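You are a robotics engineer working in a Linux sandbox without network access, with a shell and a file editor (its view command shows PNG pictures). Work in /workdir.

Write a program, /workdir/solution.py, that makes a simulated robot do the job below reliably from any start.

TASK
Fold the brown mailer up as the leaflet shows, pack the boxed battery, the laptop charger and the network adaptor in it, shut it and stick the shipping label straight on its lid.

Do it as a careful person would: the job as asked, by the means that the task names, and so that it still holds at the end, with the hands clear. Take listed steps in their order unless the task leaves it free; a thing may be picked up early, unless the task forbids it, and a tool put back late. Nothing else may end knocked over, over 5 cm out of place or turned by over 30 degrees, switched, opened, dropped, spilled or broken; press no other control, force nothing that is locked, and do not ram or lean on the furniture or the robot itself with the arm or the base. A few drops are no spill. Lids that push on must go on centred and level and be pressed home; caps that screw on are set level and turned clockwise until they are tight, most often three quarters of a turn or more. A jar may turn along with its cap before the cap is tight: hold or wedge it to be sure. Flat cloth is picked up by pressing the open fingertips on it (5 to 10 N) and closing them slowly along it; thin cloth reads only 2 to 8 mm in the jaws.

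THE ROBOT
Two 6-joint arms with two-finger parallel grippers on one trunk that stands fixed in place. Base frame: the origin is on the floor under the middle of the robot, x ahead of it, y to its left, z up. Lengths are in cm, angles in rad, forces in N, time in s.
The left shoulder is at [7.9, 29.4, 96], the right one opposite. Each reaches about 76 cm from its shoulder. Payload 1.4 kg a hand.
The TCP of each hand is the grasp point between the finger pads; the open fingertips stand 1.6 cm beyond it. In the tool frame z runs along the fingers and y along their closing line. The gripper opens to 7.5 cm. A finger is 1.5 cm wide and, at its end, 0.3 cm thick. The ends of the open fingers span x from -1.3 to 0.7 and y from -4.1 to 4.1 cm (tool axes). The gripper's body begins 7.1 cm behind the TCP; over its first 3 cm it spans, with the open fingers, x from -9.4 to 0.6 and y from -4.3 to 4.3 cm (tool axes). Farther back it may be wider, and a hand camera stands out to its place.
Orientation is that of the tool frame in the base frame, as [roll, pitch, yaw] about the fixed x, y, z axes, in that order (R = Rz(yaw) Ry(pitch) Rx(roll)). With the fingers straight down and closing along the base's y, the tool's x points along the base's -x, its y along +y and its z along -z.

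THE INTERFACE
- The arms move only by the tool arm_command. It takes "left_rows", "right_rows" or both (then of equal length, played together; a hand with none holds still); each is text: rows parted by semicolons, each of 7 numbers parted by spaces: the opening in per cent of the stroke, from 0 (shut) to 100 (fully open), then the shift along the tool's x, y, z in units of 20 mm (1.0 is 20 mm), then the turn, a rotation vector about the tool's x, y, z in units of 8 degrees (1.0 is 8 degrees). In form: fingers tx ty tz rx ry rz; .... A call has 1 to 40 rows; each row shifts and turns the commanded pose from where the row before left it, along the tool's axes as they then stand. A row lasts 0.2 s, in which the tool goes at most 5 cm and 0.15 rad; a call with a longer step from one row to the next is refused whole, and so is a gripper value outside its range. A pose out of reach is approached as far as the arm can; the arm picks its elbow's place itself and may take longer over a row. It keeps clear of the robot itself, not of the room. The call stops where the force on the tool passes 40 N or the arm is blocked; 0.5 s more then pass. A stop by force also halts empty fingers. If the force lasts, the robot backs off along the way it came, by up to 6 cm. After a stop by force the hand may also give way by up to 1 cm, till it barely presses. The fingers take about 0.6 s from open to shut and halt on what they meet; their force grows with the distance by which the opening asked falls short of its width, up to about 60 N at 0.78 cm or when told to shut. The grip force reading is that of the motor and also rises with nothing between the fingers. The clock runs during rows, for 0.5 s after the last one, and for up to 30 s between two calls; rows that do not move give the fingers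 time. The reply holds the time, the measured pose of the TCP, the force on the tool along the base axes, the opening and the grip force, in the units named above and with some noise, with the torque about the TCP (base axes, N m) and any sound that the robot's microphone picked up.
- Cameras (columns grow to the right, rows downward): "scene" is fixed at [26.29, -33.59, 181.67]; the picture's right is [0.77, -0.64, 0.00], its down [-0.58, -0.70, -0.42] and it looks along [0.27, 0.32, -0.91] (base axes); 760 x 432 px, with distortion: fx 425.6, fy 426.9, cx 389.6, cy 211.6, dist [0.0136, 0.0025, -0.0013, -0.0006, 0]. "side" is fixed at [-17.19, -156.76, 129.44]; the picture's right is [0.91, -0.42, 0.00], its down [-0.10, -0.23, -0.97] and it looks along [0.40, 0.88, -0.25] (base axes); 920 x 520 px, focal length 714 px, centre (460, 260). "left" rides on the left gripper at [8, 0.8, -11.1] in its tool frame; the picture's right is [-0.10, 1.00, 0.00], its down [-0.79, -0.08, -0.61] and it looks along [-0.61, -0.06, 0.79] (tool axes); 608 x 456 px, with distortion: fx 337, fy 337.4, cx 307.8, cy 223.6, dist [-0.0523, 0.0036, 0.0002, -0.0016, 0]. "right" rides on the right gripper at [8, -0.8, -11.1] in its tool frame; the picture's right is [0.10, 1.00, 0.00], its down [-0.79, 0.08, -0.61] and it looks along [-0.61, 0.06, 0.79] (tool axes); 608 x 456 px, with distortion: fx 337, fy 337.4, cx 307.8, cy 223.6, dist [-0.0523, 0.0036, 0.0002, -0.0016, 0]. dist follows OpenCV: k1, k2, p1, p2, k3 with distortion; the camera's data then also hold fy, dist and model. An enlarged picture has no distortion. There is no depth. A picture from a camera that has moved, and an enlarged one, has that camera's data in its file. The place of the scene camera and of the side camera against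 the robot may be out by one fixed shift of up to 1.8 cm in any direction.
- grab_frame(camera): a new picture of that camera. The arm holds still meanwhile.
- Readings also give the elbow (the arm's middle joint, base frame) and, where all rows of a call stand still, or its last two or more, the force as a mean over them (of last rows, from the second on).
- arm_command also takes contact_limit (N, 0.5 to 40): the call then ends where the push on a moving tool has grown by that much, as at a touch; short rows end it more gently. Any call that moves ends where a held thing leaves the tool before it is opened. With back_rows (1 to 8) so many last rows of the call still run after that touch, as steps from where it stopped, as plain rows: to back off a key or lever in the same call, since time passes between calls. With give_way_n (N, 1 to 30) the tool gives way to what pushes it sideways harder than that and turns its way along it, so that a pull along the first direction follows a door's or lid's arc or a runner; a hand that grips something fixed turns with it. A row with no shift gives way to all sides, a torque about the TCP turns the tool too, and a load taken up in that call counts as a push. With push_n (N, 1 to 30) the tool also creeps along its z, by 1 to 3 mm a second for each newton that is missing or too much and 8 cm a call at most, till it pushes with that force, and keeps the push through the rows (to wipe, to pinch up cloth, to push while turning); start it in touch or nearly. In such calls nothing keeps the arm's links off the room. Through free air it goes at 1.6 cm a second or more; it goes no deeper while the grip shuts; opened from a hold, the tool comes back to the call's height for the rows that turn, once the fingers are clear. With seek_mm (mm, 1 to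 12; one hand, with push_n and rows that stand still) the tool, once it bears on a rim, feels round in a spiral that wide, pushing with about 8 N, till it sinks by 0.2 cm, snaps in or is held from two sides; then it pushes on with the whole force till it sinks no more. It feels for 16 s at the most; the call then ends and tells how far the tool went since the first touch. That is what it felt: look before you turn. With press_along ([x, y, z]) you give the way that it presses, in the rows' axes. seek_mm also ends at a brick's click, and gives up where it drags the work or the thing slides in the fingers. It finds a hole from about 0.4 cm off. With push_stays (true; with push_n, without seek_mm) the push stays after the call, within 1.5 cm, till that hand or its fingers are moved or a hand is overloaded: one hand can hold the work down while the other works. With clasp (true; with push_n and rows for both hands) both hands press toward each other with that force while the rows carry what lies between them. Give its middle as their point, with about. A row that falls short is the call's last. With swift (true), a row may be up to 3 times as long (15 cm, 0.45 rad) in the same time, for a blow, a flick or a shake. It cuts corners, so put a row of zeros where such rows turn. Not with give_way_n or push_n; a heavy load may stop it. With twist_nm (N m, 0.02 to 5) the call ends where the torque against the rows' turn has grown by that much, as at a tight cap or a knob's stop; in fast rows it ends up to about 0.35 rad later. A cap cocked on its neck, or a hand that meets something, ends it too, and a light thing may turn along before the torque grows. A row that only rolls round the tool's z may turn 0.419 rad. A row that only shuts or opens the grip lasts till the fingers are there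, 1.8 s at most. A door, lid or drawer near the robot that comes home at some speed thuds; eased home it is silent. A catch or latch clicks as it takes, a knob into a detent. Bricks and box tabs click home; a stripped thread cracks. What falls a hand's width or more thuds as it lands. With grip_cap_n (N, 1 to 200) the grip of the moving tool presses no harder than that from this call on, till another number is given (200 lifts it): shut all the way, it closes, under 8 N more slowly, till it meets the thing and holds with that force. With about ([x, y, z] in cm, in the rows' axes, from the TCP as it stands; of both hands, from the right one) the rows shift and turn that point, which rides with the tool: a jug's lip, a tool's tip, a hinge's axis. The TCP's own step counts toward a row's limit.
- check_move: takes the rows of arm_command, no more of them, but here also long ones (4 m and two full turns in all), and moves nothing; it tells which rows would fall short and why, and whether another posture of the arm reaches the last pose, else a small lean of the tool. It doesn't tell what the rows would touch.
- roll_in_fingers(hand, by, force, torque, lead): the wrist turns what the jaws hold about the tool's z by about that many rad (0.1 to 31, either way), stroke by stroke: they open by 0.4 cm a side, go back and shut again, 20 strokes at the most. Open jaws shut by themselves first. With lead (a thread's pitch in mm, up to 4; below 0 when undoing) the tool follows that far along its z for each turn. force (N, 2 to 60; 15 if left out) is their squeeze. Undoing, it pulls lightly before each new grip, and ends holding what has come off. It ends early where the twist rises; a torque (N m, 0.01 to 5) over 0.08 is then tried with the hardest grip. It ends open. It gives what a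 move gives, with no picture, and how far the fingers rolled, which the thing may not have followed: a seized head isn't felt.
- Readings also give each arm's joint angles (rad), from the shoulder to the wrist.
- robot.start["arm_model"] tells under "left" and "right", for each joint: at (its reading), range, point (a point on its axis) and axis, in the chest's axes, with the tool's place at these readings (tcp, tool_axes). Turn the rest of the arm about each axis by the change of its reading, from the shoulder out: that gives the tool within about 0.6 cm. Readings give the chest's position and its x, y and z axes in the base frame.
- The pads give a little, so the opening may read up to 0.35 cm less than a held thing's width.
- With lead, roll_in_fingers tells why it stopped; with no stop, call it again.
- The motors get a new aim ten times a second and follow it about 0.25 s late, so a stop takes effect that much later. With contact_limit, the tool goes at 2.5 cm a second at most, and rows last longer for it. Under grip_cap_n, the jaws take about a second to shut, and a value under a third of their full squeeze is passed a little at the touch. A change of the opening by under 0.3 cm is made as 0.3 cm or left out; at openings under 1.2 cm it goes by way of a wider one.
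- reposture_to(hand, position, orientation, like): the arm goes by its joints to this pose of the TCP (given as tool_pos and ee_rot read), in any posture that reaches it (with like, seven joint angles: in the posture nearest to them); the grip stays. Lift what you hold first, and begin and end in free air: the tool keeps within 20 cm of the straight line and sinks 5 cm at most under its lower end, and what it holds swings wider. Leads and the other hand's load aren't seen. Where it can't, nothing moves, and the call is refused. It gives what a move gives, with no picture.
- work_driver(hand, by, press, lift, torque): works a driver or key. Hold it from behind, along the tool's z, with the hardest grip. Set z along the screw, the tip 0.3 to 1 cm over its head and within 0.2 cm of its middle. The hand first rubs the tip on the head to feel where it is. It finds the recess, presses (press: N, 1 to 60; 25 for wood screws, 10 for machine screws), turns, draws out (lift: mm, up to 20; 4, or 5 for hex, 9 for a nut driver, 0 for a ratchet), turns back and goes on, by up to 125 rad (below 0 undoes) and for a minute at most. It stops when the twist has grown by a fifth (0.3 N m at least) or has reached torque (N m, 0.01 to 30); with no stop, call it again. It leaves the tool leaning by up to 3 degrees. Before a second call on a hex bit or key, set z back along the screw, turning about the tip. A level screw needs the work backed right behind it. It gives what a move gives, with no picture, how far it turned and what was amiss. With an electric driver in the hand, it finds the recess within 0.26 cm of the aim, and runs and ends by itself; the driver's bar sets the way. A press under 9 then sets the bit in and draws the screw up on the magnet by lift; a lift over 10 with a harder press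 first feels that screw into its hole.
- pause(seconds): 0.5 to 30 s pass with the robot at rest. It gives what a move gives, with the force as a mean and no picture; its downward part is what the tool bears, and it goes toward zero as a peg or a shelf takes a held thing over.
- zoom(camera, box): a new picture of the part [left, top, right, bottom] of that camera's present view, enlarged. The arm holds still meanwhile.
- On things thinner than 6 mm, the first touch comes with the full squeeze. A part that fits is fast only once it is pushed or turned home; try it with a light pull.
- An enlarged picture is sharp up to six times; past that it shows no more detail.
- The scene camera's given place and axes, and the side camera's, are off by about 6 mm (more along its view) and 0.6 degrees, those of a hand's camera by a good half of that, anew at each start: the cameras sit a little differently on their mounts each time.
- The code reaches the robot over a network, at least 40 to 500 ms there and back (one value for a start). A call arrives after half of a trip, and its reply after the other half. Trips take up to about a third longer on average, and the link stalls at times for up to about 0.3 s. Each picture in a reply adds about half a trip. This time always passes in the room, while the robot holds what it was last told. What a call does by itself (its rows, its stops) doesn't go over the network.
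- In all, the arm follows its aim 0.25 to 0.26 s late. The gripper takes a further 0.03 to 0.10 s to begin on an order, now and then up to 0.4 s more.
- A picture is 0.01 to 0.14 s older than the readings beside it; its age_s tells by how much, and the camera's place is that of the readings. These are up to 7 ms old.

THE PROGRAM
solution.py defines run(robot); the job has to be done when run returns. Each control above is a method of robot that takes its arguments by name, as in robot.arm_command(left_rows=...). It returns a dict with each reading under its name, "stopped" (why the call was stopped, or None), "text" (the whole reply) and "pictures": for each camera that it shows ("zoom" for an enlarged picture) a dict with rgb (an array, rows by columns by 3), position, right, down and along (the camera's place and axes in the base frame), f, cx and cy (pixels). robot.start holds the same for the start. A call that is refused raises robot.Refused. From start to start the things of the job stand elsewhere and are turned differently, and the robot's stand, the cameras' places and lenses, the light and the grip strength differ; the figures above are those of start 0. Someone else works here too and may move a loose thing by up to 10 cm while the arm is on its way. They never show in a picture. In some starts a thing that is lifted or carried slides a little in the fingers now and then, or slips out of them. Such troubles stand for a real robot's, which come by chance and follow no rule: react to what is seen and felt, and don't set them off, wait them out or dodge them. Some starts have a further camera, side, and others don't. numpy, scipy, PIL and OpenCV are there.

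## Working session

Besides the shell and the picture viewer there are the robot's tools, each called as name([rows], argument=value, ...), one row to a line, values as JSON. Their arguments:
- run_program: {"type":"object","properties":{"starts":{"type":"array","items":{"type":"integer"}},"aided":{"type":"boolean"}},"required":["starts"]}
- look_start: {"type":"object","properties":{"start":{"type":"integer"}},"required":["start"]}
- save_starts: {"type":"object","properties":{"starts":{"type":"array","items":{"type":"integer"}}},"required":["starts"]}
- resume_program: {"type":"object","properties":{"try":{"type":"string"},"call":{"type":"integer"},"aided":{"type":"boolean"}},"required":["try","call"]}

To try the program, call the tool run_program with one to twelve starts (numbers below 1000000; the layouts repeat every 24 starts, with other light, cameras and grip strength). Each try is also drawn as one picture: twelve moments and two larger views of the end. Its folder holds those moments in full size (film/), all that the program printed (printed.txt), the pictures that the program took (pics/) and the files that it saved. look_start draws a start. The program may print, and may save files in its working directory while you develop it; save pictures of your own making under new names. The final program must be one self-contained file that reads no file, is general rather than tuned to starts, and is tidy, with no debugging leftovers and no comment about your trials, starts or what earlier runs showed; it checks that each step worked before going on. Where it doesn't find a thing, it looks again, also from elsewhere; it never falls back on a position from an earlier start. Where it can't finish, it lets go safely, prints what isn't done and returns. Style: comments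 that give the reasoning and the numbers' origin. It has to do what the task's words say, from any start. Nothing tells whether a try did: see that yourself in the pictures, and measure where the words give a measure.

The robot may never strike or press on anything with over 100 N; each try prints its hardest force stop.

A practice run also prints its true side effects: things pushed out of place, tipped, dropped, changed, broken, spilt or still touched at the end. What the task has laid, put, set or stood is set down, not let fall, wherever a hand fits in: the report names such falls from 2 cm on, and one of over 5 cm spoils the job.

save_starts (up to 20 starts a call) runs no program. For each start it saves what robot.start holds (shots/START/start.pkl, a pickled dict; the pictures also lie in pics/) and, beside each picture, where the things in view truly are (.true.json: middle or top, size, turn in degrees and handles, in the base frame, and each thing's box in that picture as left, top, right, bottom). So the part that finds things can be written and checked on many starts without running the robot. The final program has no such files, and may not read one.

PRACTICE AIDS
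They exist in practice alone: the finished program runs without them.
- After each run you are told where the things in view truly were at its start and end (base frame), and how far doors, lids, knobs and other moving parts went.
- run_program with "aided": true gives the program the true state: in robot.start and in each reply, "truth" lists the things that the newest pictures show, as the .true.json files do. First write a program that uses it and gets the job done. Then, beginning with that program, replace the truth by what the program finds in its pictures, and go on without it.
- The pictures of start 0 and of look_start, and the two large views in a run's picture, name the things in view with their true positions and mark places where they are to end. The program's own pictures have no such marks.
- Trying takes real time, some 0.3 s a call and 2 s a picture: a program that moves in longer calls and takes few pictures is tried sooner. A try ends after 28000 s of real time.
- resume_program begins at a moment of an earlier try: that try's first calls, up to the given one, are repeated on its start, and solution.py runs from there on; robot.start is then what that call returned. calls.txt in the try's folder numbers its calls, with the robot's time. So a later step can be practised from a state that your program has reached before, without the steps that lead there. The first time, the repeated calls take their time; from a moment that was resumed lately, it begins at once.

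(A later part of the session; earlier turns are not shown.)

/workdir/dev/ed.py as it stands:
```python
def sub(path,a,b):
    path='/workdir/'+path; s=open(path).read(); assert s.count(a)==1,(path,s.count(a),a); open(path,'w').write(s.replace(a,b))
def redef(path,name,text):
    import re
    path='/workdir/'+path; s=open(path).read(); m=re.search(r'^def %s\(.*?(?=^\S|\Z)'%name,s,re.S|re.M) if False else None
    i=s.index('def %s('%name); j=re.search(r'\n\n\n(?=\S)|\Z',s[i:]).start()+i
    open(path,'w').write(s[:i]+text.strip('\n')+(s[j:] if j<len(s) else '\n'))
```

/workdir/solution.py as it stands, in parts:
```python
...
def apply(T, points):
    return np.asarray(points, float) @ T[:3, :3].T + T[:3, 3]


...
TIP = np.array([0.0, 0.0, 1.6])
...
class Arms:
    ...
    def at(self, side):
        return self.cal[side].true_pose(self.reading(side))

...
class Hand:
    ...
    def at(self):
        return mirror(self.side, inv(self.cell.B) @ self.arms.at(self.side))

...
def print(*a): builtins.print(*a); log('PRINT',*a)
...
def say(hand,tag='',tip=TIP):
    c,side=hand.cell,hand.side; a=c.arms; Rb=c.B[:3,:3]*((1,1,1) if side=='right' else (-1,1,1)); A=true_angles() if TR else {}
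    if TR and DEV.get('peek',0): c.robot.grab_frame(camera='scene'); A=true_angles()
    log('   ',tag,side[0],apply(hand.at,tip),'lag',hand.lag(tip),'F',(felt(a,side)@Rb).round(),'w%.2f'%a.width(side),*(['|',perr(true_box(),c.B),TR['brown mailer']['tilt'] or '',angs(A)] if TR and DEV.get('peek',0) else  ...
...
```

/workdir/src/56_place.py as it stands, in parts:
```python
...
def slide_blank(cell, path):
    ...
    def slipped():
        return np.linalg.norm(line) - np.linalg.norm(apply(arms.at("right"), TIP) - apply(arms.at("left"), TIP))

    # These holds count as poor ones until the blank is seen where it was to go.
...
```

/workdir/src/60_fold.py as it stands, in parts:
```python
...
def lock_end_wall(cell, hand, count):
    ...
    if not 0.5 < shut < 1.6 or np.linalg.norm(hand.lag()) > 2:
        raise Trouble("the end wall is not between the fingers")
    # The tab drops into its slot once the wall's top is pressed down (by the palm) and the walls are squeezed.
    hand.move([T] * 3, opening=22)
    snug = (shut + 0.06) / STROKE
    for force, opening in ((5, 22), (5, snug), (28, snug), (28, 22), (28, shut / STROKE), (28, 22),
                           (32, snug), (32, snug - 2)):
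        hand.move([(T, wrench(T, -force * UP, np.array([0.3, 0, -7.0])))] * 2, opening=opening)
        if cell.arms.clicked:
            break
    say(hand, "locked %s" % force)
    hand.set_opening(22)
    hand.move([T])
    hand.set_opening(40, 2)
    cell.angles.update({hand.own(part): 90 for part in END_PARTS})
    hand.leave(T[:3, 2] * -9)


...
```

```bash
cd /workdir; cat > /tmp/e.py <<'E'
from ed import sub
sub('src/56_place.py','''        return np.linalg.norm(line) - np.linalg.norm(apply(arms.at("right"), TIP) - apply(arms.at("left"), TIP))
''','''        # Being a little open, the fingertips sit 0.7 cm farther apart than their seats.
        return np.linalg.norm(line) + 0.7 - np.linalg.norm(apply(arms.at("right"), TIP) - apply(arms.at("left"), TIP))
''')
sub('src/60_fold.py','''        if cell.arms.clicked:
            break
    say(hand, "locked''','''        # A tab that clicks under the light press still stands a millimetre high, so a firm one always follows.
        if cell.arms.clicked and force > 5:
            break
    say(hand, "locked''')
E
cd dev; PYTHONPATH=. python3 /tmp/e.py; cd ..; python3 build.py; python3 dev/names.py; python3 -c "
import importlib.util as u; s=u.spec_from_file_location('s','solution.py'); m=u.module_from_spec(s); s.loader.exec_module(m); print('imports', m.run)"; diff old/solution_173.py solution.py; awk 'length>130' solution.py | wc -l; grep -nE "say\(|note\(\"|audit|open\(" solution.py | head; cp solution.py old/solution_178.py
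```

```text
unused []
long lines 0 lines 2811
imports <function run at 0x7f3507a8db20>
8a9
> import contextlib
773c774
<         self.packed = []
---
>         self.packed, self.misses = [], dict.fromkeys(ITEM_SIZES, 0)  # and how many grasps in a row have failed
775a777
>         self.poor_holds = []  # the holds by which the blank did not slide as planned
1645c1647,1648
<     T = seen @ G
---
>     # With the arm stretched out, the fingers may stand higher than it reads. After shutting on nothing they go deeper.
>     T = shifted(seen @ G, -UP * min(0.6 * cell.misses[name], 1.2))
1650a1654
>         cell.misses[name] += 1
1652c1656
<     cell.holding = side
---
>     cell.holding, cell.misses[name] = side, 0
1706,1707c1710,1714
< # The inside corners of the blank's right half: where a fingertip sits in each, and which way it opens.
< CORNERS = ((14.9, -5.6, -45), (14.9, 5.6, 45), (11.7, 12.45, 5), (9.7, 21.55, 35))
---
> # The inside corners of the blank's right half: where a fingertip sits in each, which way it opens, and how wide
> # the slit behind it is. A fingertip that fits into that slit wedges there, and takes the blank along when it rises.
> CORNERS = ((14.9, -5.6, -45, 0.2), (14.9, 5.6, 45, 0.2), (11.7, 12.45, 5, 1.1), (9.7, 21.55, 35, 0))
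> # The mouth of a slit can pinch the fingertips too. So they slide the blank this far open, and shut to come free.
> SLACK = 0.45 / STROKE
1789c1796
<     def __init__(self, cell, path, side, seat, out, turn):
---
>     def __init__(self, cell, path, side, seat, out, slit, turn):
1792a1800,1801
>         self.hold = (side, *seat, turn)
>         trust = 0.5 ** cell.poor_holds.count(self.hold)
1801a1811,1812
>             if np.ptp(FINGER_END[:4] @ T[:3, :3].T @ B[:3, :3] @ np.cross(UP, out)) < slit + 0.15:
>                 break
1803c1814
<             self.worth.append(np.interp(riding, (0.15, 0.3), (1, 0.2)) + 0.02 * min(margin, 3))
---
>             self.worth.append(trust * (np.interp(riding, (0.15, 0.3), (1, 0.2)) + 0.02 * min(margin, 3)))
1813,1814c1824,1825
<     tracks = {side: [Track(cell, path, side, np.array([s * x, y, 0.1]), rot(UP * rad(way)) @ X * (s, 1, 1), turn)
<                      for x, y, way in CORNERS if y > 10 or not raised for s in (1, -1) for turn in range(-90, 91, 30)]
---
>     tracks = {side: [Track(cell, path, side, np.array([s * x, y, 0.1]), rot(UP * rad(way)) @ X * (s, 1, 1), slit, turn)
>                      for x, y, way, slit in CORNERS if y > 10 or not raised for s in (1, -1) for turn in range(-90, 91, 30)]
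1819c1830,1832
<         if count > 1 and min(right.out @ line, -left.out @ line) > 0.78:
---
>         facing = min(right.out @ line, -left.out @ line)
>         if count > 1 and facing > 0.7:
>             # A fingertip tends to slip from a corner that is over 38 degrees off that line, so it is the last resort.
1821c1834
<             options.append((worth, left, right))
---
>             options.append((worth * (1 if facing > 0.78 else 0.05), left, right))
1845a1859,1864
>     def slipped():
>         # Being a little open, the fingertips sit 0.7 cm farther apart than their seats.
>         return np.linalg.norm(line) + 0.7 - np.linalg.norm(apply(arms.at("right"), TIP) - apply(arms.at("left"), TIP))
> 
>     # These holds count as poor ones until the blank is seen where it was to go.
>     cell.poor_holds += [track.hold for track in tracks.values()]
1847c1866
<         cell.go(side, beside(side, 0, 4), 0)
---
>         cell.go(side, beside(side, 0, 4), SLACK)
1853,1862c1872,1882
<     for steps in np.array_split(range(count), math.ceil(count / 7)):
<         arms.move_both(lambda s: [clamping(s, k, 3.5 * (k > 0)) for k in (steps[0], *steps, steps[-1])], 8)
<         cell.B = path[steps[-1]]
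<         tips = [apply(arms.at(s), TIP) for s in SIDES]
<         slipped = np.linalg.norm(line) - np.linalg.norm(tips[1] - tips[0])
<         if abs(slipped) > 1.6:
<             break
<     # A finger that has slipped into a slit or under the card has to come out by as much before it rises.
<     out = {s: cell.B[:3, :3] @ tracks[s].out * (1.2 + np.clip(slipped, 0, 2.5)) for s in SIDES}
<     arms.move_both(lambda s: [arms.at(s)] + [shifted(arms.at(s), out[s] + UP * z) for z in (0.4, 0.4, 5)], 6)
---
>     try:
>         for steps in np.array_split(range(count), math.ceil(count / 7)):
>             arms.move_both(lambda s: [clamping(s, k, 3.5 * (k > 0)) for k in (steps[0], *steps, steps[-1])], 8)
>             cell.B = path[steps[-1]]
>             if abs(slipped()) > 1.6:
>                 break
>     finally:
>         # A finger that has slipped into a slit or under the card has to come out by as much before it rises.
>         out = {s: cell.B[:3, :3] @ tracks[s].out * (1.2 + np.clip(slipped(), 0, 2.5)) for s in SIDES}
>         arms.move_both(lambda s: [arms.at(s)] + [(arms.at(s), None, 0)] * 4
>                        + [shifted(arms.at(s), out[s] + UP * z) for z in (0.4, 0.4, 5)], 6)
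1864a1885,1888
>     planned = cell.B
>     inspect(cell, [])
>     if np.linalg.norm(level(inv(planned) @ cell.B) * (1, 1, 15)) < 4:
>         del cell.poor_holds[-2:]
1921c1945,1946
<             elif cell.angles["lid"] > 85:
---
>                 continue
>             if cell.angles["lid"] > 85:
1927,1928c1952,1955
<             for name in set(ITEM_SIZES) - set(cell.packed):
<                 locate(cell, name)
---
>             for name in sorted(set(ITEM_SIZES) - set(cell.packed)):
>                 # One that the mailer hides just now is looked for again when it is to be packed.
>                 with contextlib.suppress(Trouble):
>                     locate(cell, name)
2296c2323,2324
<         if cell.arms.clicked:
---
>         # A tab that clicks under the light press still stands a millimetre high, so a firm one always follows.
>         if cell.arms.clicked and force > 5:
0
```

run_program(starts=[180,181,182,183,184,185,186,187,188,189,190,191])

```text
start 180: the program ran to its end; ended at 1777 s after 793 calls; force stops 0; side effects: none; picture: runs/178_start180/film.png
truly, at the start (base frame, cm): brown mailer middle [52.2, 8.5, 74.1], turned 109.0 degrees; boxed battery middle [66.7, 27.1, 74.8], turned -3.0 degrees; brown mailer inside top [51.8, 8.4, 74.3], turned 109.0 degrees; laptop charger middle [49.6, 35.5, 75.1], turned 153.0 degrees; network adaptor middle [38.6, -50.2, 74.8], turned 136.0 degrees; shipping label middle [66.3, -35.6, 81.5], turned -115.0 degrees; brown mailer right lid wing middle [32.4, 14.2, 74.1], turned to 0.0 degrees (shut 90.0, open 0.0); brown mailer right back ear middle [40.3, 17.2, 74.1], turned to 0.0 degrees (shut 90.0, open 0.0); brown mailer lid middle [36.2, 2.9, 74.1], turned to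 -0.0 degrees (shut 90.0, open 0.0); brown mailer tuck flap middle [28.7, 0.3, 74.1], turned to -0.0 degrees (shut 90.0, open 0.0); brown mailer back wall middle [44.1, 5.7, 74.1], turned to -0.0 degrees (shut 90.0, open 0.0); brown mailer right outer wall middle [47.6, 21.7, 74.1], turned to -0.0 degrees (shut 90.0, open 0.0); brown mailer right wall top middle [46.3, 25.5, 74.1], turned to 0.0 degrees (shut 90.0, open 0.0); brown mailer right inner wall middle [45.0, 29.2, 74.1], turned to 0.0 degrees (shut 90.0, open 0.0); brown mailer left lid wing middle [40.3, -8.2, 74.1], turned to 0.0 degrees (shut 90.0, open 0.0); brown mailer left back ear middle [48.3, -5.7, 74.1], turned to 0.0 degrees (shut 90.0, open 0.0)
truly, at the end (base frame, cm): brown mailer middle [38.6, 0.3, 74.1], turned -90.0 degrees; boxed battery middle [38.8, 0.2, 75.1], turned -89.0 degrees; brown mailer inside top [39.0, 0.3, 74.3], turned -90.0 degrees; laptop charger middle [38.8, 3.1, 77.1], turned 90.0 degrees; network adaptor middle [39.5, -5.4, 76.8], turned -179.0 degrees; shipping label middle [38.0, -1.7, 81.4], turned -88.0 degrees; brown mailer left wall top middle [38.6, 10.3, 81.5], turned to 90.0 degrees (shut 90.0, open 0.0); brown mailer right wall top middle [38.7, -9.8, 81.5], turned to 89.4 degrees (shut 90.0, open 0.0); brown mailer left front ear middle [35.8, 10.3, 77.7], turned to 89.4 degrees (shut 90.0, open 0.0); brown mailer right front ear middle [35.9, -9.8, 77.7], turned to 89.4 degrees (shut 90.0, open 0.0); brown mailer left outer wall middle [38.6, 10.6, 77.8], turned to 89.6 degrees (shut 90.0, open 0.0); brown mailer right outer wall middle [38.7, -10.1, 77.8], turned to 89.6 degrees (shut 90.0, open 0.0); brown mailer left inner wall middle [38.6, 9.9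, 77.9], turned to 89.5 degrees (shut 90.0, open 0.0); brown mailer left lid wing middle [38.9, 9.5, 78.6], turned to 89.2 degrees (shut 90.0, open 0.0); brown mailer right inner wall middle [38.7, -9.4, 77.9], turned to 90.0 degrees (shut 90.0, open 0.0); brown mailer right lid wing middle [38.9, -9.0, 78.6], turned to 89.2 degrees (shut 90.0, open 0.0)
truly, parts that move: brown mailer right lid wing turns from 90 (shut) to 0 (open) degrees: 0 at the start, -0.6 to 119.3 on the way, 89.2 at the end; brown mailer right back ear turns from 90 (shut) to 0 (open) degrees: 0 at the start, -28.2 to 126.7 on the way, 89.4 at the end; brown mailer lid turns from 90 (shut) to 0 (open) degrees: -0 at the start, -36.8 to 91.5 on the way, 91.5 at the end; brown mailer tuck flap turns from 90 (shut) to 0 (open) degrees: -0 at the start, -2.6 to 137.5 on the way, 88.2 at the end; brown mailer back wall turns from 90 (shut) to 0 (open) degrees: -0 at the start, -0 to 148.6 on the way, 91 at the end; brown mailer right outer wall turns from 90 (shut) to 0 (open) degrees: -0 at the start, -0 to 90.3 on the way, 89.6 at the end; brown mailer right wall top turns from 90 (shut) to 0 (open) degrees: 0 at the start, 0 to 92.3 on the way, 89.4 at the end; brown mailer right inner wall turns from 90 (shut) to 0 (open) degrees: 0 at the start, 0 to 111.6 on the way, 90 at the end
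Done: find the things.
Done: fold up the front and back walls.
Still to do: fold in the left back ear.
Done: fold in the ears.
Done: fold and lock the end walls.
Done: pack the three items.
Done: shut the mailer.
Done: stick on the label.

start 181: the program ran to its end; ended at 1868 s after 725 calls; force stops 0; side effects: none; picture: runs/178_start181/film.png
truly, at the start (base frame, cm): brown mailer middle [37.6, -9.6, 74.1], turned -78.0 degrees; boxed battery middle [50.1, 28.2, 74.8], turned 94.0 degrees; brown mailer inside top [37.9, -9.5, 74.3], turned -78.0 degrees; laptop charger middle [40.4, 39.9, 75.1], turned -1.0 degrees; network adaptor middle [54.9, -28.8, 74.8], turned 130.0 degrees; shipping label middle [54.6, -45.1, 81.5], turned -94.0 degrees; brown mailer left wall top middle [33.9, 8.0, 74.1], turned to 0.0 degrees (shut 90.0, open 0.0); brown mailer left inner wall middle [33.1, 11.8, 74.1], turned to 0.0 degrees (shut 90.0, open 0.0); brown mailer left outer wall middle [34.7, 4.1, 74.1], turned to -0.0 degrees (shut 90.0, open 0.0); brown mailer left front ear middle [26.8, 0.5, 74.1], turned to -0.0 degrees (shut 90.0, open 0.0); brown mailer left back ear middle [43.3, 4.0, 74.1], turned to 0.0 degrees (shut 90.0, open 0.0); brown mailer left lid wing middle [51.6, 5.4, 74.1], turned to 0.0 degrees (shut 90.0, open 0.0); brown mailer front wall middle [29.2, -11.4, 74.1], turned to -0.0 degrees (shut 90.0, open 0.0); brown mailer back wall middle [45.9, -7.9, 74.1], turned to -0.0 degrees (shut 90.0, open 0.0); brown mailer lid middle [54.1, -6.1, 74.1], turned to -0.0 degrees (shut 90.0, open 0.0); brown mailer right inner wall middle [42.0, -31.0, 74.1], turned to 0.0 degrees (shut 90.0, open 0.0)
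truly, at the end (base frame, cm): brown mailer middle [36.9, 1.8, 74.1], turned -90.0 degrees; boxed battery middle [37.0, 2.1, 75.1], turned -90.0 degrees; brown mailer inside top [37.3, 1.8, 74.3], turned -90.0 degrees; laptop charger middle [37.0, 4.6, 77.1], turned -90.0 degrees; network adaptor middle [36.1, -3.9, 76.8], turned -179.0 degrees; shipping label middle [36.7, 0.2, 81.4], turned -88.0 degrees; brown mailer left wall top middle [36.9, 11.8, 81.4], turned to 90.4 degrees (shut 90.0, open 0.0); brown mailer left front ear middle [34.1, 11.8, 77.7], turned to 89.4 degrees (shut 90.0, open 0.0); brown mailer left outer wall middle [36.9, 12.1, 77.8], turned to 89.6 degrees (shut 90.0, open 0.0); brown mailer left lid wing middle [37.2, 11.0, 78.6], turned to 89.2 degrees (shut 90.0, open 0.0); brown mailer left inner wall middle [36.9, 11.4, 77.9], turned to 89.0 degrees (shut 90.0, open 0.0); brown mailer left back ear middle [39.6, 11.8, 77.6], turned to 89.4 degrees (shut 90.0, open 0.0); brown mailer right wall top middle [37.0, -8.3, 81.5], turned to 89.7 degrees (shut 90.0, open 0.0); brown mailer right front ear middle [34.2, -8.3, 77.7], turned to 89.4 degrees (shut 90.0, open 0.0); brown mailer right outer wall middle [37.0, -8.6, 77.8], turned to 89.6 degrees (shut 90.0, open 0.0); brown mailer right inner wall middle [37.0, -7.9, 77.9], turned to 89.8 degrees (shut 90.0, open 0.0)
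truly, parts that move: brown mailer left wall top turns from 90 (shut) to 0 (open) degrees: 0 at the start, -0.4 to 92.8 on the way, 90.4 at the end; brown mailer left inner wall turns from 90 (shut) to 0 (open) degrees: 0 at the start, 0 to 110.5 on the way, 89 at the end; brown mailer left outer wall turns from 90 (shut) to 0 (open) degrees: -0 at the start, -0 to 90.3 on the way, 89.6 at the end; brown mailer left front ear turns from 90 (shut) to 0 (open) degrees: -0 at the start, -6.7 to 158.4 on the way, 89.4 at the end; brown mailer left back ear turns from 90 (shut) to 0 (open) degrees: 0 at the start, -30.2 to 149 on the way, 89.4 at the end; brown mailer left lid wing turns from 90 (shut) to 0 (open) degrees: 0 at the start, -1.3 to 121.6 on the way, 89.2 at the end; brown mailer front wall turns from 90 (shut) to 0 (open) degrees: -0 at the start, -0 to 139.7 on the way, 89.3 at the end; brown mailer back wall turns from 90 (shut) to 0 (open) degrees: -0 at the start, -0 to 149.2 on the way, 91 at the end
Done: find the things.
Done: fold up the front and back walls.
Still to do: fold in the right back ear.
Done: fold in the ears.
Done: fold and lock the end walls.
Done: pack the three items.
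Done: shut the mailer.
Done: stick on the label.

start 182: the program ran to its end; ended at 1731 s after 810 calls; force stops 0; side effects: none; picture: runs/178_start182/film.png
truly, at the start (base frame, cm): brown mailer middle [47.6, 2.0, 74.1], turned -120.0 degrees; boxed battery middle [52.0, 40.3, 74.8], turned 109.0 degrees; brown mailer inside top [47.9, 1.8, 74.3], turned -120.0 degrees; laptop charger middle [31.2, 43.1, 75.1], turned 69.0 degrees; network adaptor middle [36.7, -32.8, 74.8], turned -91.0 degrees; shipping label middle [56.2, -30.5, 81.5], turned -108.0 degrees; brown mailer right front ear middle [34.3, -4.4, 74.1], turned to -0.0 degrees (shut 90.0, open 0.0); brown mailer right wall top middle [38.7, -13.7, 74.1], turned to 0.0 degrees (shut 90.0, open 0.0); brown mailer right outer wall middle [40.7, -10.2, 74.1], turned to -0.0 degrees (shut 90.0, open 0.0); brown mailer right inner wall middle [36.8, -17.0, 74.1], turned to 0.0 degrees (shut 90.0, open 0.0); brown mailer front wall middle [40.2, 6.2, 74.1], turned to -0.0 degrees (shut 90.0, open 0.0); brown mailer right back ear middle [48.9, -12.7, 74.1], turned to 0.0 degrees (shut 90.0, open 0.0); brown mailer left front ear middle [46.3, 16.7, 74.1], turned to -0.0 degrees (shut 90.0, open 0.0); brown mailer back wall middle [55.0, -2.3, 74.1], turned to -0.0 degrees (shut 90.0, open 0.0); brown mailer left outer wall middle [54.5, 14.1, 74.1], turned to -0.0 degrees (shut 90.0, open 0.0); brown mailer right lid wing middle [56.3, -16.7, 74.1], turned to 0.0 degrees (shut 90.0, open 0.0)
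truly, at the end (base frame, cm): brown mailer middle [36.4, 0.4, 74.1], turned -90.0 degrees; boxed battery middle [36.4, 0.7, 75.1], turned 89.0 degrees; brown mailer inside top [36.8, 0.4, 74.3], turned -90.0 degrees; laptop charger middle [36.3, 3.2, 77.1], turned -90.0 degrees; network adaptor middle [36.7, -4.7, 76.8], turned 0.0 degrees; shipping label middle [35.8, -1.1, 81.4], turned -89.0 degrees; brown mailer right wall top middle [36.4, -9.7, 81.4], turned to 90.5 degrees (shut 90.0, open 0.0); brown mailer left wall top middle [36.4, 10.4, 81.5], turned to 90.2 degrees (shut 90.0, open 0.0); brown mailer right front ear middle [33.6, -9.7, 77.7], turned to 89.4 degrees (shut 90.0, open 0.0); brown mailer left front ear middle [33.6, 10.4, 77.7], turned to 89.4 degrees (shut 90.0, open 0.0); brown mailer right outer wall middle [36.4, -10.0, 77.8], turned to 89.6 degrees (shut 90.0, open 0.0); brown mailer left outer wall middle [36.4, 10.7, 77.8], turned to 89.6 degrees (shut 90.0, open 0.0); brown mailer right inner wall middle [36.4, -9.3, 77.9], turned to 88.9 degrees (shut 90.0, open 0.0); brown mailer right lid wing middle [36.7, -8.9, 78.6], turned to 89.2 degrees (shut 90.0, open 0.0); brown mailer left inner wall middle [36.4, 10.0, 77.9], turned to 89.2 degrees (shut 90.0, open 0.0); brown mailer left lid wing middle [36.7, 9.6, 78.6], turned to 89.2 degrees (shut 90.0, open 0.0)
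truly, parts that move: brown mailer right front ear turns from 90 (shut) to 0 (open) degrees: -0 at the start, -10.4 to 154.7 on the way, 89.4 at the end; brown mailer right wall top turns from 90 (shut) to 0 (open) degrees: 0 at the start, -0.5 to 93.3 on the way, 90.5 at the end; brown mailer right outer wall turns from 90 (shut) to 0 (open) degrees: -0 at the start, -0.2 to 90.3 on the way, 89.6 at the end; brown mailer right inner wall turns from 90 (shut) to 0 (open) degrees: 0 at the start, 0 to 109.9 on the way, 88.9 at the end; brown mailer front wall turns from 90 (shut) to 0 (open) degrees: -0 at the start, -0 to 141.5 on the way, 89.3 at the end; brown mailer right back ear turns from 90 (shut) to 0 (open) degrees: 0 at the start, -29.7 to 164.4 on the way, 89.4 at the end; brown mailer left front ear turns from 90 (shut) to 0 (open) degrees: -0 at the start, -10.4 to 158.3 on the way, 89.4 at the end; brown mailer back wall turns from 90 (shut) to 0 (open) degrees: -0 at the start, -0 to 149.1 on the way, 91 at the end
Done: find the things.
Done: fold up the front and back walls.
Done: fold in the ears.
Done: fold and lock the end walls.
Still to do: pack the adaptor.
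Setback: the adaptor has been moved.
Still to do: pack the adaptor.
Done: pack the three items.
Done: shut the mailer.
Done: stick on the label.

start 183: the program ran to its end; ended at 1921 s after 803 calls; force stops 0; side effects: none; picture: runs/178_start183/film.png
truly, at the start (base frame, cm): brown mailer middle [50.8, 15.6, 74.1], turned 54.0 degrees; boxed battery middle [54.6, 46.0, 74.8], turned 23.0 degrees; brown mailer inside top [50.4, 15.9, 74.3], turned 54.0 degrees; laptop charger middle [36.5, 45.6, 75.1], turned -72.0 degrees; network adaptor middle [31.9, -27.8, 74.8], turned 62.0 degrees; shipping label middle [45.5, -30.5, 81.5], turned -97.0 degrees; brown mailer left inner wall middle [38.0, -2.2, 74.1], turned to 0.0 degrees (shut 90.0, open 0.0); brown mailer left wall top middle [40.3, 1.0, 74.1], turned to 0.0 degrees (shut 90.0, open 0.0); brown mailer tuck flap middle [30.4, 30.1, 74.1], turned to -0.0 degrees (shut 90.0, open 0.0); brown mailer lid middle [37.0, 25.5, 74.1], turned to -0.0 degrees (shut 90.0, open 0.0); brown mailer left back ear middle [36.9, 10.6, 74.1], turned to 0.0 degrees (shut 90.0, open 0.0); brown mailer left outer wall middle [42.6, 4.2, 74.1], turned to -0.0 degrees (shut 90.0, open 0.0); brown mailer left lid wing middle [30.2, 15.7, 74.1], turned to 0.0 degrees (shut 90.0, open 0.0); brown mailer right lid wing middle [44.0, 35.1, 74.1], turned to 0.0 degrees (shut 90.0, open 0.0); brown mailer back wall middle [43.8, 20.6, 74.1], turned to -0.0 degrees (shut 90.0, open 0.0); brown mailer right back ear middle [51.0, 30.4, 74.1], turned to 0.0 degrees (shut 90.0, open 0.0)
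truly, at the end (base frame, cm): brown mailer middle [37.1, -4.4, 74.1], turned -96.0 degrees; boxed battery middle [37.1, -4.2, 75.1], turned 84.0 degrees; brown mailer inside top [37.5, -4.5, 74.3], turned -96.0 degrees; laptop charger middle [37.3, -1.6, 77.1], turned -96.0 degrees; network adaptor middle [37.1, -9.3, 76.8], turned -5.0 degrees; shipping label middle [36.6, -6.0, 81.4], turned -93.0 degrees; brown mailer right wall top middle [36.1, -14.4, 81.4], turned to 90.6 degrees (shut 90.0, open 0.0); brown mailer right front ear middle [33.3, -14.1, 77.7], turned to 89.4 degrees (shut 90.0, open 0.0); brown mailer right outer wall middle [36.1, -14.7, 77.8], turned to 89.6 degrees (shut 90.0, open 0.0); brown mailer right lid wing middle [36.5, -13.6, 78.6], turned to 89.2 degrees (shut 90.0, open 0.0); brown mailer right inner wall middle [36.1, -14.0, 77.9], turned to 88.9 degrees (shut 90.0, open 0.0); brown mailer right back ear middle [38.8, -14.7, 77.6], turned to 89.4 degrees (shut 90.0, open 0.0); label feeder middle [50.0, -31.0, 77.7], turned -97.0 degrees; brown mailer lid middle [37.2, -4.4, 81.2], turned to 91.5 degrees (shut 90.0, open 0.0); brown mailer left wall top middle [38.2, 5.6, 81.5], turned to 90.1 degrees (shut 90.0, open 0.0); brown mailer front wall middle [32.2, -3.9, 77.8], turned to 89.3 degrees (shut 90.0, open 0.0)
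truly, parts that move: brown mailer left inner wall turns from 90 (shut) to 0 (open) degrees: 0 at the start, 0 to 110.8 on the way, 89.3 at the end; brown mailer left wall top turns from 90 (shut) to 0 (open) degrees: 0 at the start, -0.4 to 92.5 on the way, 90.1 at the end; brown mailer tuck flap turns from 90 (shut) to 0 (open) degrees: -0 at the start, -0 to 138.6 on the way, 88.2 at the end; brown mailer lid turns from 90 (shut) to 0 (open) degrees: -0 at the start, -41.6 to 91.5 on the way, 91.5 at the end; brown mailer left back ear turns from 90 (shut) to 0 (open) degrees: 0 at the start, -29.2 to 147.6 on the way, 89.4 at the end; brown mailer left outer wall turns from 90 (shut) to 0 (open) degrees: -0 at the start, -0.1 to 90.3 on the way, 89.6 at the end; brown mailer left lid wing turns from 90 (shut) to 0 (open) degrees: 0 at the start, -0.6 to 125.7 on the way, 89.2 at the end; brown mailer right lid wing turns from 90 (shut) to 0 (open) degrees: 0 at the start, -0.9 to 134.9 on the way, 89.2 at the end
Done: find the things.
Done: fold up the front and back walls.
Done: fold in the ears.
Done: fold and lock the end walls.
Done: pack the three items.
Done: shut the mailer.
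Done: stick on the label.

start 184: the program ran to its end; ended at 1949 s after 873 calls; force stops 0; side effects: none; picture: runs/178_start184/film.png
truly, at the start (base frame, cm): brown mailer middle [39.0, -3.7, 74.1], turned -78.0 degrees; boxed battery middle [58.6, 26.4, 74.8], turned 80.0 degrees; brown mailer inside top [39.4, -3.6, 74.3], turned -78.0 degrees; laptop charger middle [44.9, 33.5, 75.1], turned 121.0 degrees; network adaptor middle [53.8, -23.3, 74.8], turned -92.0 degrees; shipping label middle [43.2, -46.2, 81.5], turned -65.0 degrees; label feeder middle [47.3, -44.3, 77.7], turned -65.0 degrees; brown mailer left inner wall middle [34.5, 17.7, 74.1], turned to 0.0 degrees (shut 90.0, open 0.0); brown mailer right inner wall middle [43.5, -25.1, 74.1], turned to 0.0 degrees (shut 90.0, open 0.0); brown mailer right front ear middle [33.3, -17.3, 74.1], turned to -0.0 degrees (shut 90.0, open 0.0); brown mailer right wall top middle [42.7, -21.3, 74.1], turned to 0.0 degrees (shut 90.0, open 0.0); brown mailer left wall top middle [35.3, 13.9, 74.1], turned to 0.0 degrees (shut 90.0, open 0.0); brown mailer right outer wall middle [41.9, -17.4, 74.1], turned to -0.0 degrees (shut 90.0, open 0.0); brown mailer left outer wall middle [36.2, 10.0, 74.1], turned to -0.0 degrees (shut 90.0, open 0.0)
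truly, at the end (base frame, cm): brown mailer middle [44.3, -2.6, 74.1], turned -75.0 degrees; boxed battery middle [44.3, -2.3, 75.1], turned -76.0 degrees; brown mailer inside top [44.6, -2.5, 74.3], turned -75.0 degrees; network adaptor middle [45.9, -7.9, 76.8], turned 16.0 degrees; shipping label middle [44.5, -4.1, 81.4], turned -75.0 degrees; label feeder middle [47.3, -44.3, 77.7], turned -65.0 degrees; brown mailer right front ear middle [44.2, -13.0, 77.7], turned to 89.7 degrees (shut 90.0, open 0.0); brown mailer right wall top middle [46.9, -12.3, 81.4], turned to 90.4 degrees (shut 90.0, open 0.0); brown mailer left wall top middle [41.6, 7.1, 81.5], turned to 89.9 degrees (shut 90.0, open 0.0); brown mailer right outer wall middle [47.0, -12.6, 77.8], turned to 89.6 degrees (shut 90.0, open 0.0); brown mailer right inner wall middle [46.8, -11.9, 77.9], turned to 89.0 degrees (shut 90.0, open 0.0); brown mailer right lid wing middle [46.9, -11.4, 78.6], turned to 89.2 degrees (shut 90.0, open 0.0); brown mailer left front ear middle [39.0, 6.3, 77.7], turned to 89.4 degrees (shut 90.0, open 0.0); brown mailer left outer wall middle [41.5, 7.4, 77.8], turned to 89.6 degrees (shut 90.0, open 0.0); brown mailer left inner wall middle [41.7, 6.7, 77.9], turned to 89.5 degrees (shut 90.0, open 0.0); brown mailer left lid wing middle [42.1, 6.4, 78.6], turned to 89.2 degrees (shut 90.0, open 0.0)
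truly, parts that move: brown mailer left inner wall turns from 90 (shut) to 0 (open) degrees: 0 at the start, 0 to 111.5 on the way, 89.5 at the end; brown mailer right inner wall turns from 90 (shut) to 0 (open) degrees: 0 at the start, -0.1 to 111.1 on the way, 89 at the end; brown mailer right front ear turns from 90 (shut) to 0 (open) degrees: -0 at the start, -8.1 to 157.2 on the way, 89.7 at the end; brown mailer right wall top turns from 90 (shut) to 0 (open) degrees: 0 at the start, -0.2 to 92.8 on the way, 90.4 at the end; brown mailer left wall top turns from 90 (shut) to 0 (open) degrees: 0 at the start, -0.4 to 90.9 on the way, 89.9 at the end; brown mailer right outer wall turns from 90 (shut) to 0 (open) degrees: -0 at the start, -0 to 90.3 on the way, 89.6 at the end; brown mailer left outer wall turns from 90 (shut) to 0 (open) degrees: -0 at the start, -0.1 to 90.3 on the way, 89.6 at the end; brown mailer front wall turns from 90 (shut) to 0 (open) degrees: -0 at the start, -0 to 140.4 on the way, 89.3 at the end
Done: find the things.
Done: fold up the front and back walls.
Done: fold in the ears.
Still to do: lock the right wall.
Done: fold and lock the end walls.
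Done: pack the three items.
Done: shut the mailer.
Done: stick on the label.

start 185: the program ran to its end; ended at 2129 s after 879 calls; force stops 1, the hardest at 40 N; side effects: none; picture: runs/178_start185/film.png
truly, at the start (base frame, cm): brown mailer middle [46.3, 11.0, 74.1], turned -131.0 degrees; boxed battery middle [56.3, 42.3, 74.8], turned -80.0 degrees; brown mailer inside top [46.6, 10.7, 74.3], turned -131.0 degrees; laptop charger middle [40.1, 38.3, 75.1], turned 157.0 degrees; network adaptor middle [35.0, -16.1, 74.8], turned -124.0 degrees; shipping label middle [44.5, -29.2, 81.5], turned -65.0 degrees; brown mailer front wall middle [39.9, 16.6, 74.1], turned to -0.0 degrees (shut 90.0, open 0.0); brown mailer right front ear middle [32.0, 7.3, 74.1], turned to -0.0 degrees (shut 90.0, open 0.0); brown mailer left front ear middle [48.0, 25.6, 74.1], turned to -0.0 degrees (shut 90.0, open 0.0); brown mailer right outer wall middle [37.1, 0.4, 74.1], turned to -0.0 degrees (shut 90.0, open 0.0); label feeder middle [48.6, -27.3, 77.7], turned -65.0 degrees; brown mailer left outer wall middle [55.5, 21.5, 74.1], turned to -0.0 degrees (shut 90.0, open 0.0); brown mailer right wall top middle [34.5, -2.6, 74.1], turned to 0.0 degrees (shut 90.0, open 0.0); brown mailer back wall middle [52.8, 5.3, 74.1], turned to -0.0 degrees (shut 90.0, open 0.0); brown mailer left wall top middle [58.2, 24.5, 74.1], turned to 0.0 degrees (shut 90.0, open 0.0); brown mailer right inner wall middle [32.0, -5.5, 74.1], turned to 0.0 degrees (shut 90.0, open 0.0)
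truly, at the end (base frame, cm): brown mailer middle [38.2, 1.3, 74.1], turned -90.0 degrees; boxed battery middle [38.2, 1.6, 75.1], turned -90.0 degrees; laptop charger middle [38.6, 4.0, 77.1], turned 89.0 degrees; network adaptor middle [38.6, -4.0, 76.8], turned 0.0 degrees; shipping label middle [37.7, 0.1, 81.4], turned -89.0 degrees; label feeder middle [48.6, -27.3, 77.7], turned -65.0 degrees; brown mailer left wall top middle [38.3, 11.3, 81.4], turned to 91.1 degrees (shut 90.0, open 0.0); brown mailer right wall top middle [38.2, -8.7, 81.4], turned to 90.5 degrees (shut 90.0, open 0.0); brown mailer left front ear middle [35.5, 11.3, 77.7], turned to 89.4 degrees (shut 90.0, open 0.0); brown mailer right front ear middle [35.4, -8.7, 77.7], turned to 89.4 degrees (shut 90.0, open 0.0); brown mailer left outer wall middle [38.3, 11.6, 77.8], turned to 89.6 degrees (shut 90.0, open 0.0); brown mailer right outer wall middle [38.2, -9.1, 77.8], turned to 89.6 degrees (shut 90.0, open 0.0); brown mailer left inner wall middle [38.3, 10.9, 77.9], turned to 88.4 degrees (shut 90.0, open 0.0); brown mailer left lid wing middle [38.5, 10.5, 78.6], turned to 89.2 degrees (shut 90.0, open 0.0); brown mailer right inner wall middle [38.2, -8.3, 77.9], turned to 88.9 degrees (shut 90.0, open 0.0); brown mailer right lid wing middle [38.5, -7.9, 78.6], turned to 89.2 degrees (shut 90.0, open 0.0)
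truly, parts that move: brown mailer front wall turns from 90 (shut) to 0 (open) degrees: -0 at the start, -0.1 to 140.4 on the way, 89.3 at the end; brown mailer right front ear turns from 90 (shut) to 0 (open) degrees: -0 at the start, -8 to 146.2 on the way, 89.4 at the end; brown mailer left front ear turns from 90 (shut) to 0 (open) degrees: -0 at the start, -8 to 166.5 on the way, 89.4 at the end; brown mailer right outer wall turns from 90 (shut) to 0 (open) degrees: -0 at the start, -0 to 90.3 on the way, 89.6 at the end; brown mailer left outer wall turns from 90 (shut) to 0 (open) degrees: -0 at the start, -0.1 to 90.4 on the way, 89.6 at the end; brown mailer right wall top turns from 90 (shut) to 0 (open) degrees: 0 at the start, -0.5 to 92.7 on the way, 90.5 at the end; brown mailer back wall turns from 90 (shut) to 0 (open) degrees: -0 at the start, -0.1 to 149.3 on the way, 91 at the end; brown mailer left wall top turns from 90 (shut) to 0 (open) degrees: 0 at the start, -0.5 to 91.5 on the way, 91.1 at the end
Setback: the pictures of the blank don't agree.
Done: find the things.
Setback: stopped in row 19 (left hand): the force on the tool passed its limit at 40 N (the readings are from after the stop); the commanded pose is now the measured one.
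Still to do: raise the front wall.
Done: fold up the front and back walls.
Done: fold in the ears.
Done: fold and lock the end walls.
Done: pack the three items.
Done: shut the mailer.
Done: stick on the label.

start 186: the program ran to its end; ended at 1951 s after 807 calls; force stops 0; side effects: none; picture: runs/178_start186/film.png
truly, at the start (base frame, cm): brown mailer middle [46.4, -21.0, 74.1], turned -16.0 degrees; boxed battery middle [40.9, 26.0, 74.8], turned -12.0 degrees; brown mailer inside top [46.5, -20.6, 74.3], turned -16.0 degrees; laptop charger middle [30.1, 11.0, 75.1], turned 158.0 degrees; network adaptor middle [27.8, -36.9, 74.8], turned 95.0 degrees; shipping label middle [35.1, -38.5, 81.5], turned -115.0 degrees; label feeder middle [39.2, -40.4, 77.7], turned -115.0 degrees; brown mailer left front ear middle [32.5, -25.8, 74.1], turned to -0.0 degrees (shut 90.0, open 0.0); brown mailer front wall middle [44.1, -29.2, 74.1], turned to -0.0 degrees (shut 90.0, open 0.0); brown mailer left lid wing middle [39.6, -1.6, 74.1], turned to 0.0 degrees (shut 90.0, open 0.0); brown mailer left outer wall middle [33.0, -17.2, 74.1], turned to -0.0 degrees (shut 90.0, open 0.0); brown mailer left back ear middle [37.0, -9.6, 74.1], turned to 0.0 degrees (shut 90.0, open 0.0); brown mailer left wall top middle [29.1, -16.1, 74.1], turned to 0.0 degrees (shut 90.0, open 0.0); brown mailer left inner wall middle [25.4, -15.0, 74.1], turned to 0.0 degrees (shut 90.0, open 0.0); brown mailer right front ear middle [55.9, -32.3, 74.1], turned to -0.0 degrees (shut 90.0, open 0.0); brown mailer lid middle [51.0, -4.7, 74.1], turned to -0.0 degrees (shut 90.0, open 0.0)
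truly, at the end (base frame, cm): brown mailer middle [36.5, 0.1, 74.1], turned -88.0 degrees; boxed battery middle [36.6, 0.3, 75.1], turned -88.0 degrees; brown mailer inside top [36.9, 0.2, 74.3], turned -88.0 degrees; laptop charger middle [36.7, 3.1, 77.1], turned -90.0 degrees; network adaptor middle [37.4, -4.9, 76.8], turned -178.0 degrees; shipping label middle [36.3, -1.8, 81.4], turned -90.0 degrees; label feeder middle [39.2, -40.4, 77.7], turned -115.0 degrees; brown mailer left wall top middle [36.2, 10.2, 81.4], turned to 92.8 degrees (shut 90.0, open 0.0); brown mailer right wall top middle [36.8, -9.9, 81.4], turned to 91.8 degrees (shut 90.0, open 0.0); brown mailer left front ear middle [33.5, 10.1, 77.7], turned to 89.4 degrees (shut 90.0, open 0.0); brown mailer left outer wall middle [36.2, 10.5, 77.8], turned to 89.6 degrees (shut 90.0, open 0.0); brown mailer left lid wing middle [36.5, 9.4, 78.6], turned to 89.2 degrees (shut 90.0, open 0.0); brown mailer left inner wall middle [36.2, 9.8, 77.9], turned to 86.6 degrees (shut 90.0, open 0.0); brown mailer right front ear middle [34.0, -9.9, 77.7], turned to 89.4 degrees (shut 90.0, open 0.0); brown mailer right outer wall middle [36.8, -10.2, 77.8], turned to 89.6 degrees (shut 90.0, open 0.0); brown mailer left back ear middle [38.9, 10.2, 77.6], turned to 89.4 degrees (shut 90.0, open 0.0)
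truly, parts that move: brown mailer left front ear turns from 90 (shut) to 0 (open) degrees: -0 at the start, -7.8 to 153 on the way, 89.4 at the end; brown mailer front wall turns from 90 (shut) to 0 (open) degrees: -0 at the start, -0 to 140.3 on the way, 89.3 at the end; brown mailer left lid wing turns from 90 (shut) to 0 (open) degrees: 0 at the start, -0.5 to 128 on the way, 89.2 at the end; brown mailer left outer wall turns from 90 (shut) to 0 (open) degrees: -0 at the start, -0.2 to 90.3 on the way, 89.6 at the end; brown mailer left back ear turns from 90 (shut) to 0 (open) degrees: 0 at the start, -29 to 162 on the way, 89.4 at the end; brown mailer left wall top turns from 90 (shut) to 0 (open) degrees: 0 at the start, -0.4 to 97.4 on the way, 92.8 at the end; brown mailer left inner wall turns from 90 (shut) to 0 (open) degrees: 0 at the start, 0 to 110.9 on the way, 86.6 at the end; brown mailer right front ear turns from 90 (shut) to 0 (open) degrees: -0 at the start, -7.8 to 148 on the way, 89.4 at the end
Done: find the things.
Done: fold up the front and back walls.
Done: fold in the ears.
Done: fold and lock the end walls.
Still to do: pack the adaptor.
Done: pack the three items.
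Done: shut the mailer.
Done: stick on the label.

start 187: the program ran to its end; ended at 1943 s after 876 calls; force stops 0; side effects: none; picture: runs/178_start187/film.png
truly, at the start (base frame, cm): brown mailer middle [49.2, 0.8, 74.1], turned 122.0 degrees; boxed battery middle [58.3, 30.8, 74.8], turned -99.0 degrees; brown mailer inside top [48.9, 0.6, 74.3], turned 122.0 degrees; laptop charger middle [48.2, 28.4, 75.1], turned 51.0 degrees; network adaptor middle [44.7, -29.5, 74.8], turned 129.0 degrees; shipping label middle [59.6, -40.6, 81.5], turned -73.0 degrees; brown mailer right inner wall middle [37.5, 19.3, 74.1], turned to 0.0 degrees (shut 90.0, open 0.0); brown mailer right wall top middle [39.6, 16.0, 74.1], turned to 0.0 degrees (shut 90.0, open 0.0); brown mailer right outer wall middle [41.7, 12.7, 74.1], turned to -0.0 degrees (shut 90.0, open 0.0); brown mailer right back ear middle [35.6, 6.6, 74.1], turned to 0.0 degrees (shut 90.0, open 0.0); brown mailer right front ear middle [49.8, 15.6, 74.1], turned to -0.0 degrees (shut 90.0, open 0.0); brown mailer right lid wing middle [28.7, 1.9, 74.1], turned to 0.0 degrees (shut 90.0, open 0.0); brown mailer back wall middle [42.0, -3.7, 74.1], turned to -0.0 degrees (shut 90.0, open 0.0); brown mailer front wall middle [56.4, 5.4, 74.1], turned to -0.0 degrees (shut 90.0, open 0.0); brown mailer lid middle [34.9, -8.2, 74.1], turned to -0.0 degrees (shut 90.0, open 0.0); brown mailer tuck flap middle [28.1, -12.5, 74.1], turned to -0.0 degrees (shut 90.0, open 0.0)
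truly, at the end (base frame, cm): brown mailer middle [37.1, 1.7, 74.1], turned -91.0 degrees; boxed battery middle [37.5, 1.8, 75.1], turned 88.0 degrees; brown mailer inside top [37.5, 1.7, 74.3], turned -91.0 degrees; laptop charger middle [37.2, 4.4, 77.1], turned 89.0 degrees; network adaptor middle [36.4, -3.7, 76.8], turned 179.0 degrees; shipping label middle [36.8, 0.3, 81.4], turned -90.0 degrees; brown mailer left wall top middle [37.3, 11.7, 81.4], turned to 90.7 degrees (shut 90.0, open 0.0); brown mailer left front ear middle [34.5, 11.8, 77.7], turned to 89.4 degrees (shut 90.0, open 0.0); brown mailer left outer wall middle [37.3, 12.1, 77.8], turned to 89.6 degrees (shut 90.0, open 0.0); brown mailer left lid wing middle [37.6, 10.9, 78.6], turned to 89.2 degrees (shut 90.0, open 0.0); brown mailer left inner wall middle [37.3, 11.3, 77.9], turned to 88.7 degrees (shut 90.0, open 0.0); brown mailer left back ear middle [40.0, 11.7, 77.6], turned to 89.4 degrees (shut 90.0, open 0.0); brown mailer right wall top middle [36.9, -8.3, 81.5], turned to 89.7 degrees (shut 90.0, open 0.0); brown mailer right front ear middle [34.1, -8.2, 77.7], turned to 89.4 degrees (shut 90.0, open 0.0); brown mailer right outer wall middle [36.9, -8.6, 77.8], turned to 89.6 degrees (shut 90.0, open 0.0); brown mailer right inner wall middle [36.9, -7.9, 77.9], turned to 89.7 degrees (shut 90.0, open 0.0)
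truly, parts that move: brown mailer right inner wall turns from 90 (shut) to 0 (open) degrees: 0 at the start, 0 to 111.1 on the way, 89.7 at the end; brown mailer right wall top turns from 90 (shut) to 0 (open) degrees: 0 at the start, 0 to 92.1 on the way, 89.7 at the end; brown mailer right outer wall turns from 90 (shut) to 0 (open) degrees: -0 at the start, -0 to 90.3 on the way, 89.6 at the end; brown mailer right back ear turns from 90 (shut) to 0 (open) degrees: 0 at the start, -31 to 170.3 on the way, 89.4 at the end; brown mailer right front ear turns from 90 (shut) to 0 (open) degrees: -0 at the start, -7.4 to 149.9 on the way, 89.4 at the end; brown mailer right lid wing turns from 90 (shut) to 0 (open) degrees: 0 at the start, -1.4 to 129 on the way, 89.2 at the end; brown mailer back wall turns from 90 (shut) to 0 (open) degrees: -0 at the start, -0 to 149.4 on the way, 91 at the end; brown mailer front wall turns from 90 (shut) to 0 (open) degrees: -0 at the start, -0 to 140.1 on the way, 89.3 at the end
Done: find the things.
Setback: the charger has been moved.
Done: fold up the front and back walls.
Done: fold in the ears.
Done: fold and lock the end walls.
Done: pack the three items.
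Still to do: shut the lid.
Done: shut the mailer.
Done: stick on the label.

start 188: the program ran to its end; ended at 1704 s after 756 calls; force stops 0; side effects: none; picture: runs/178_start188/film.png
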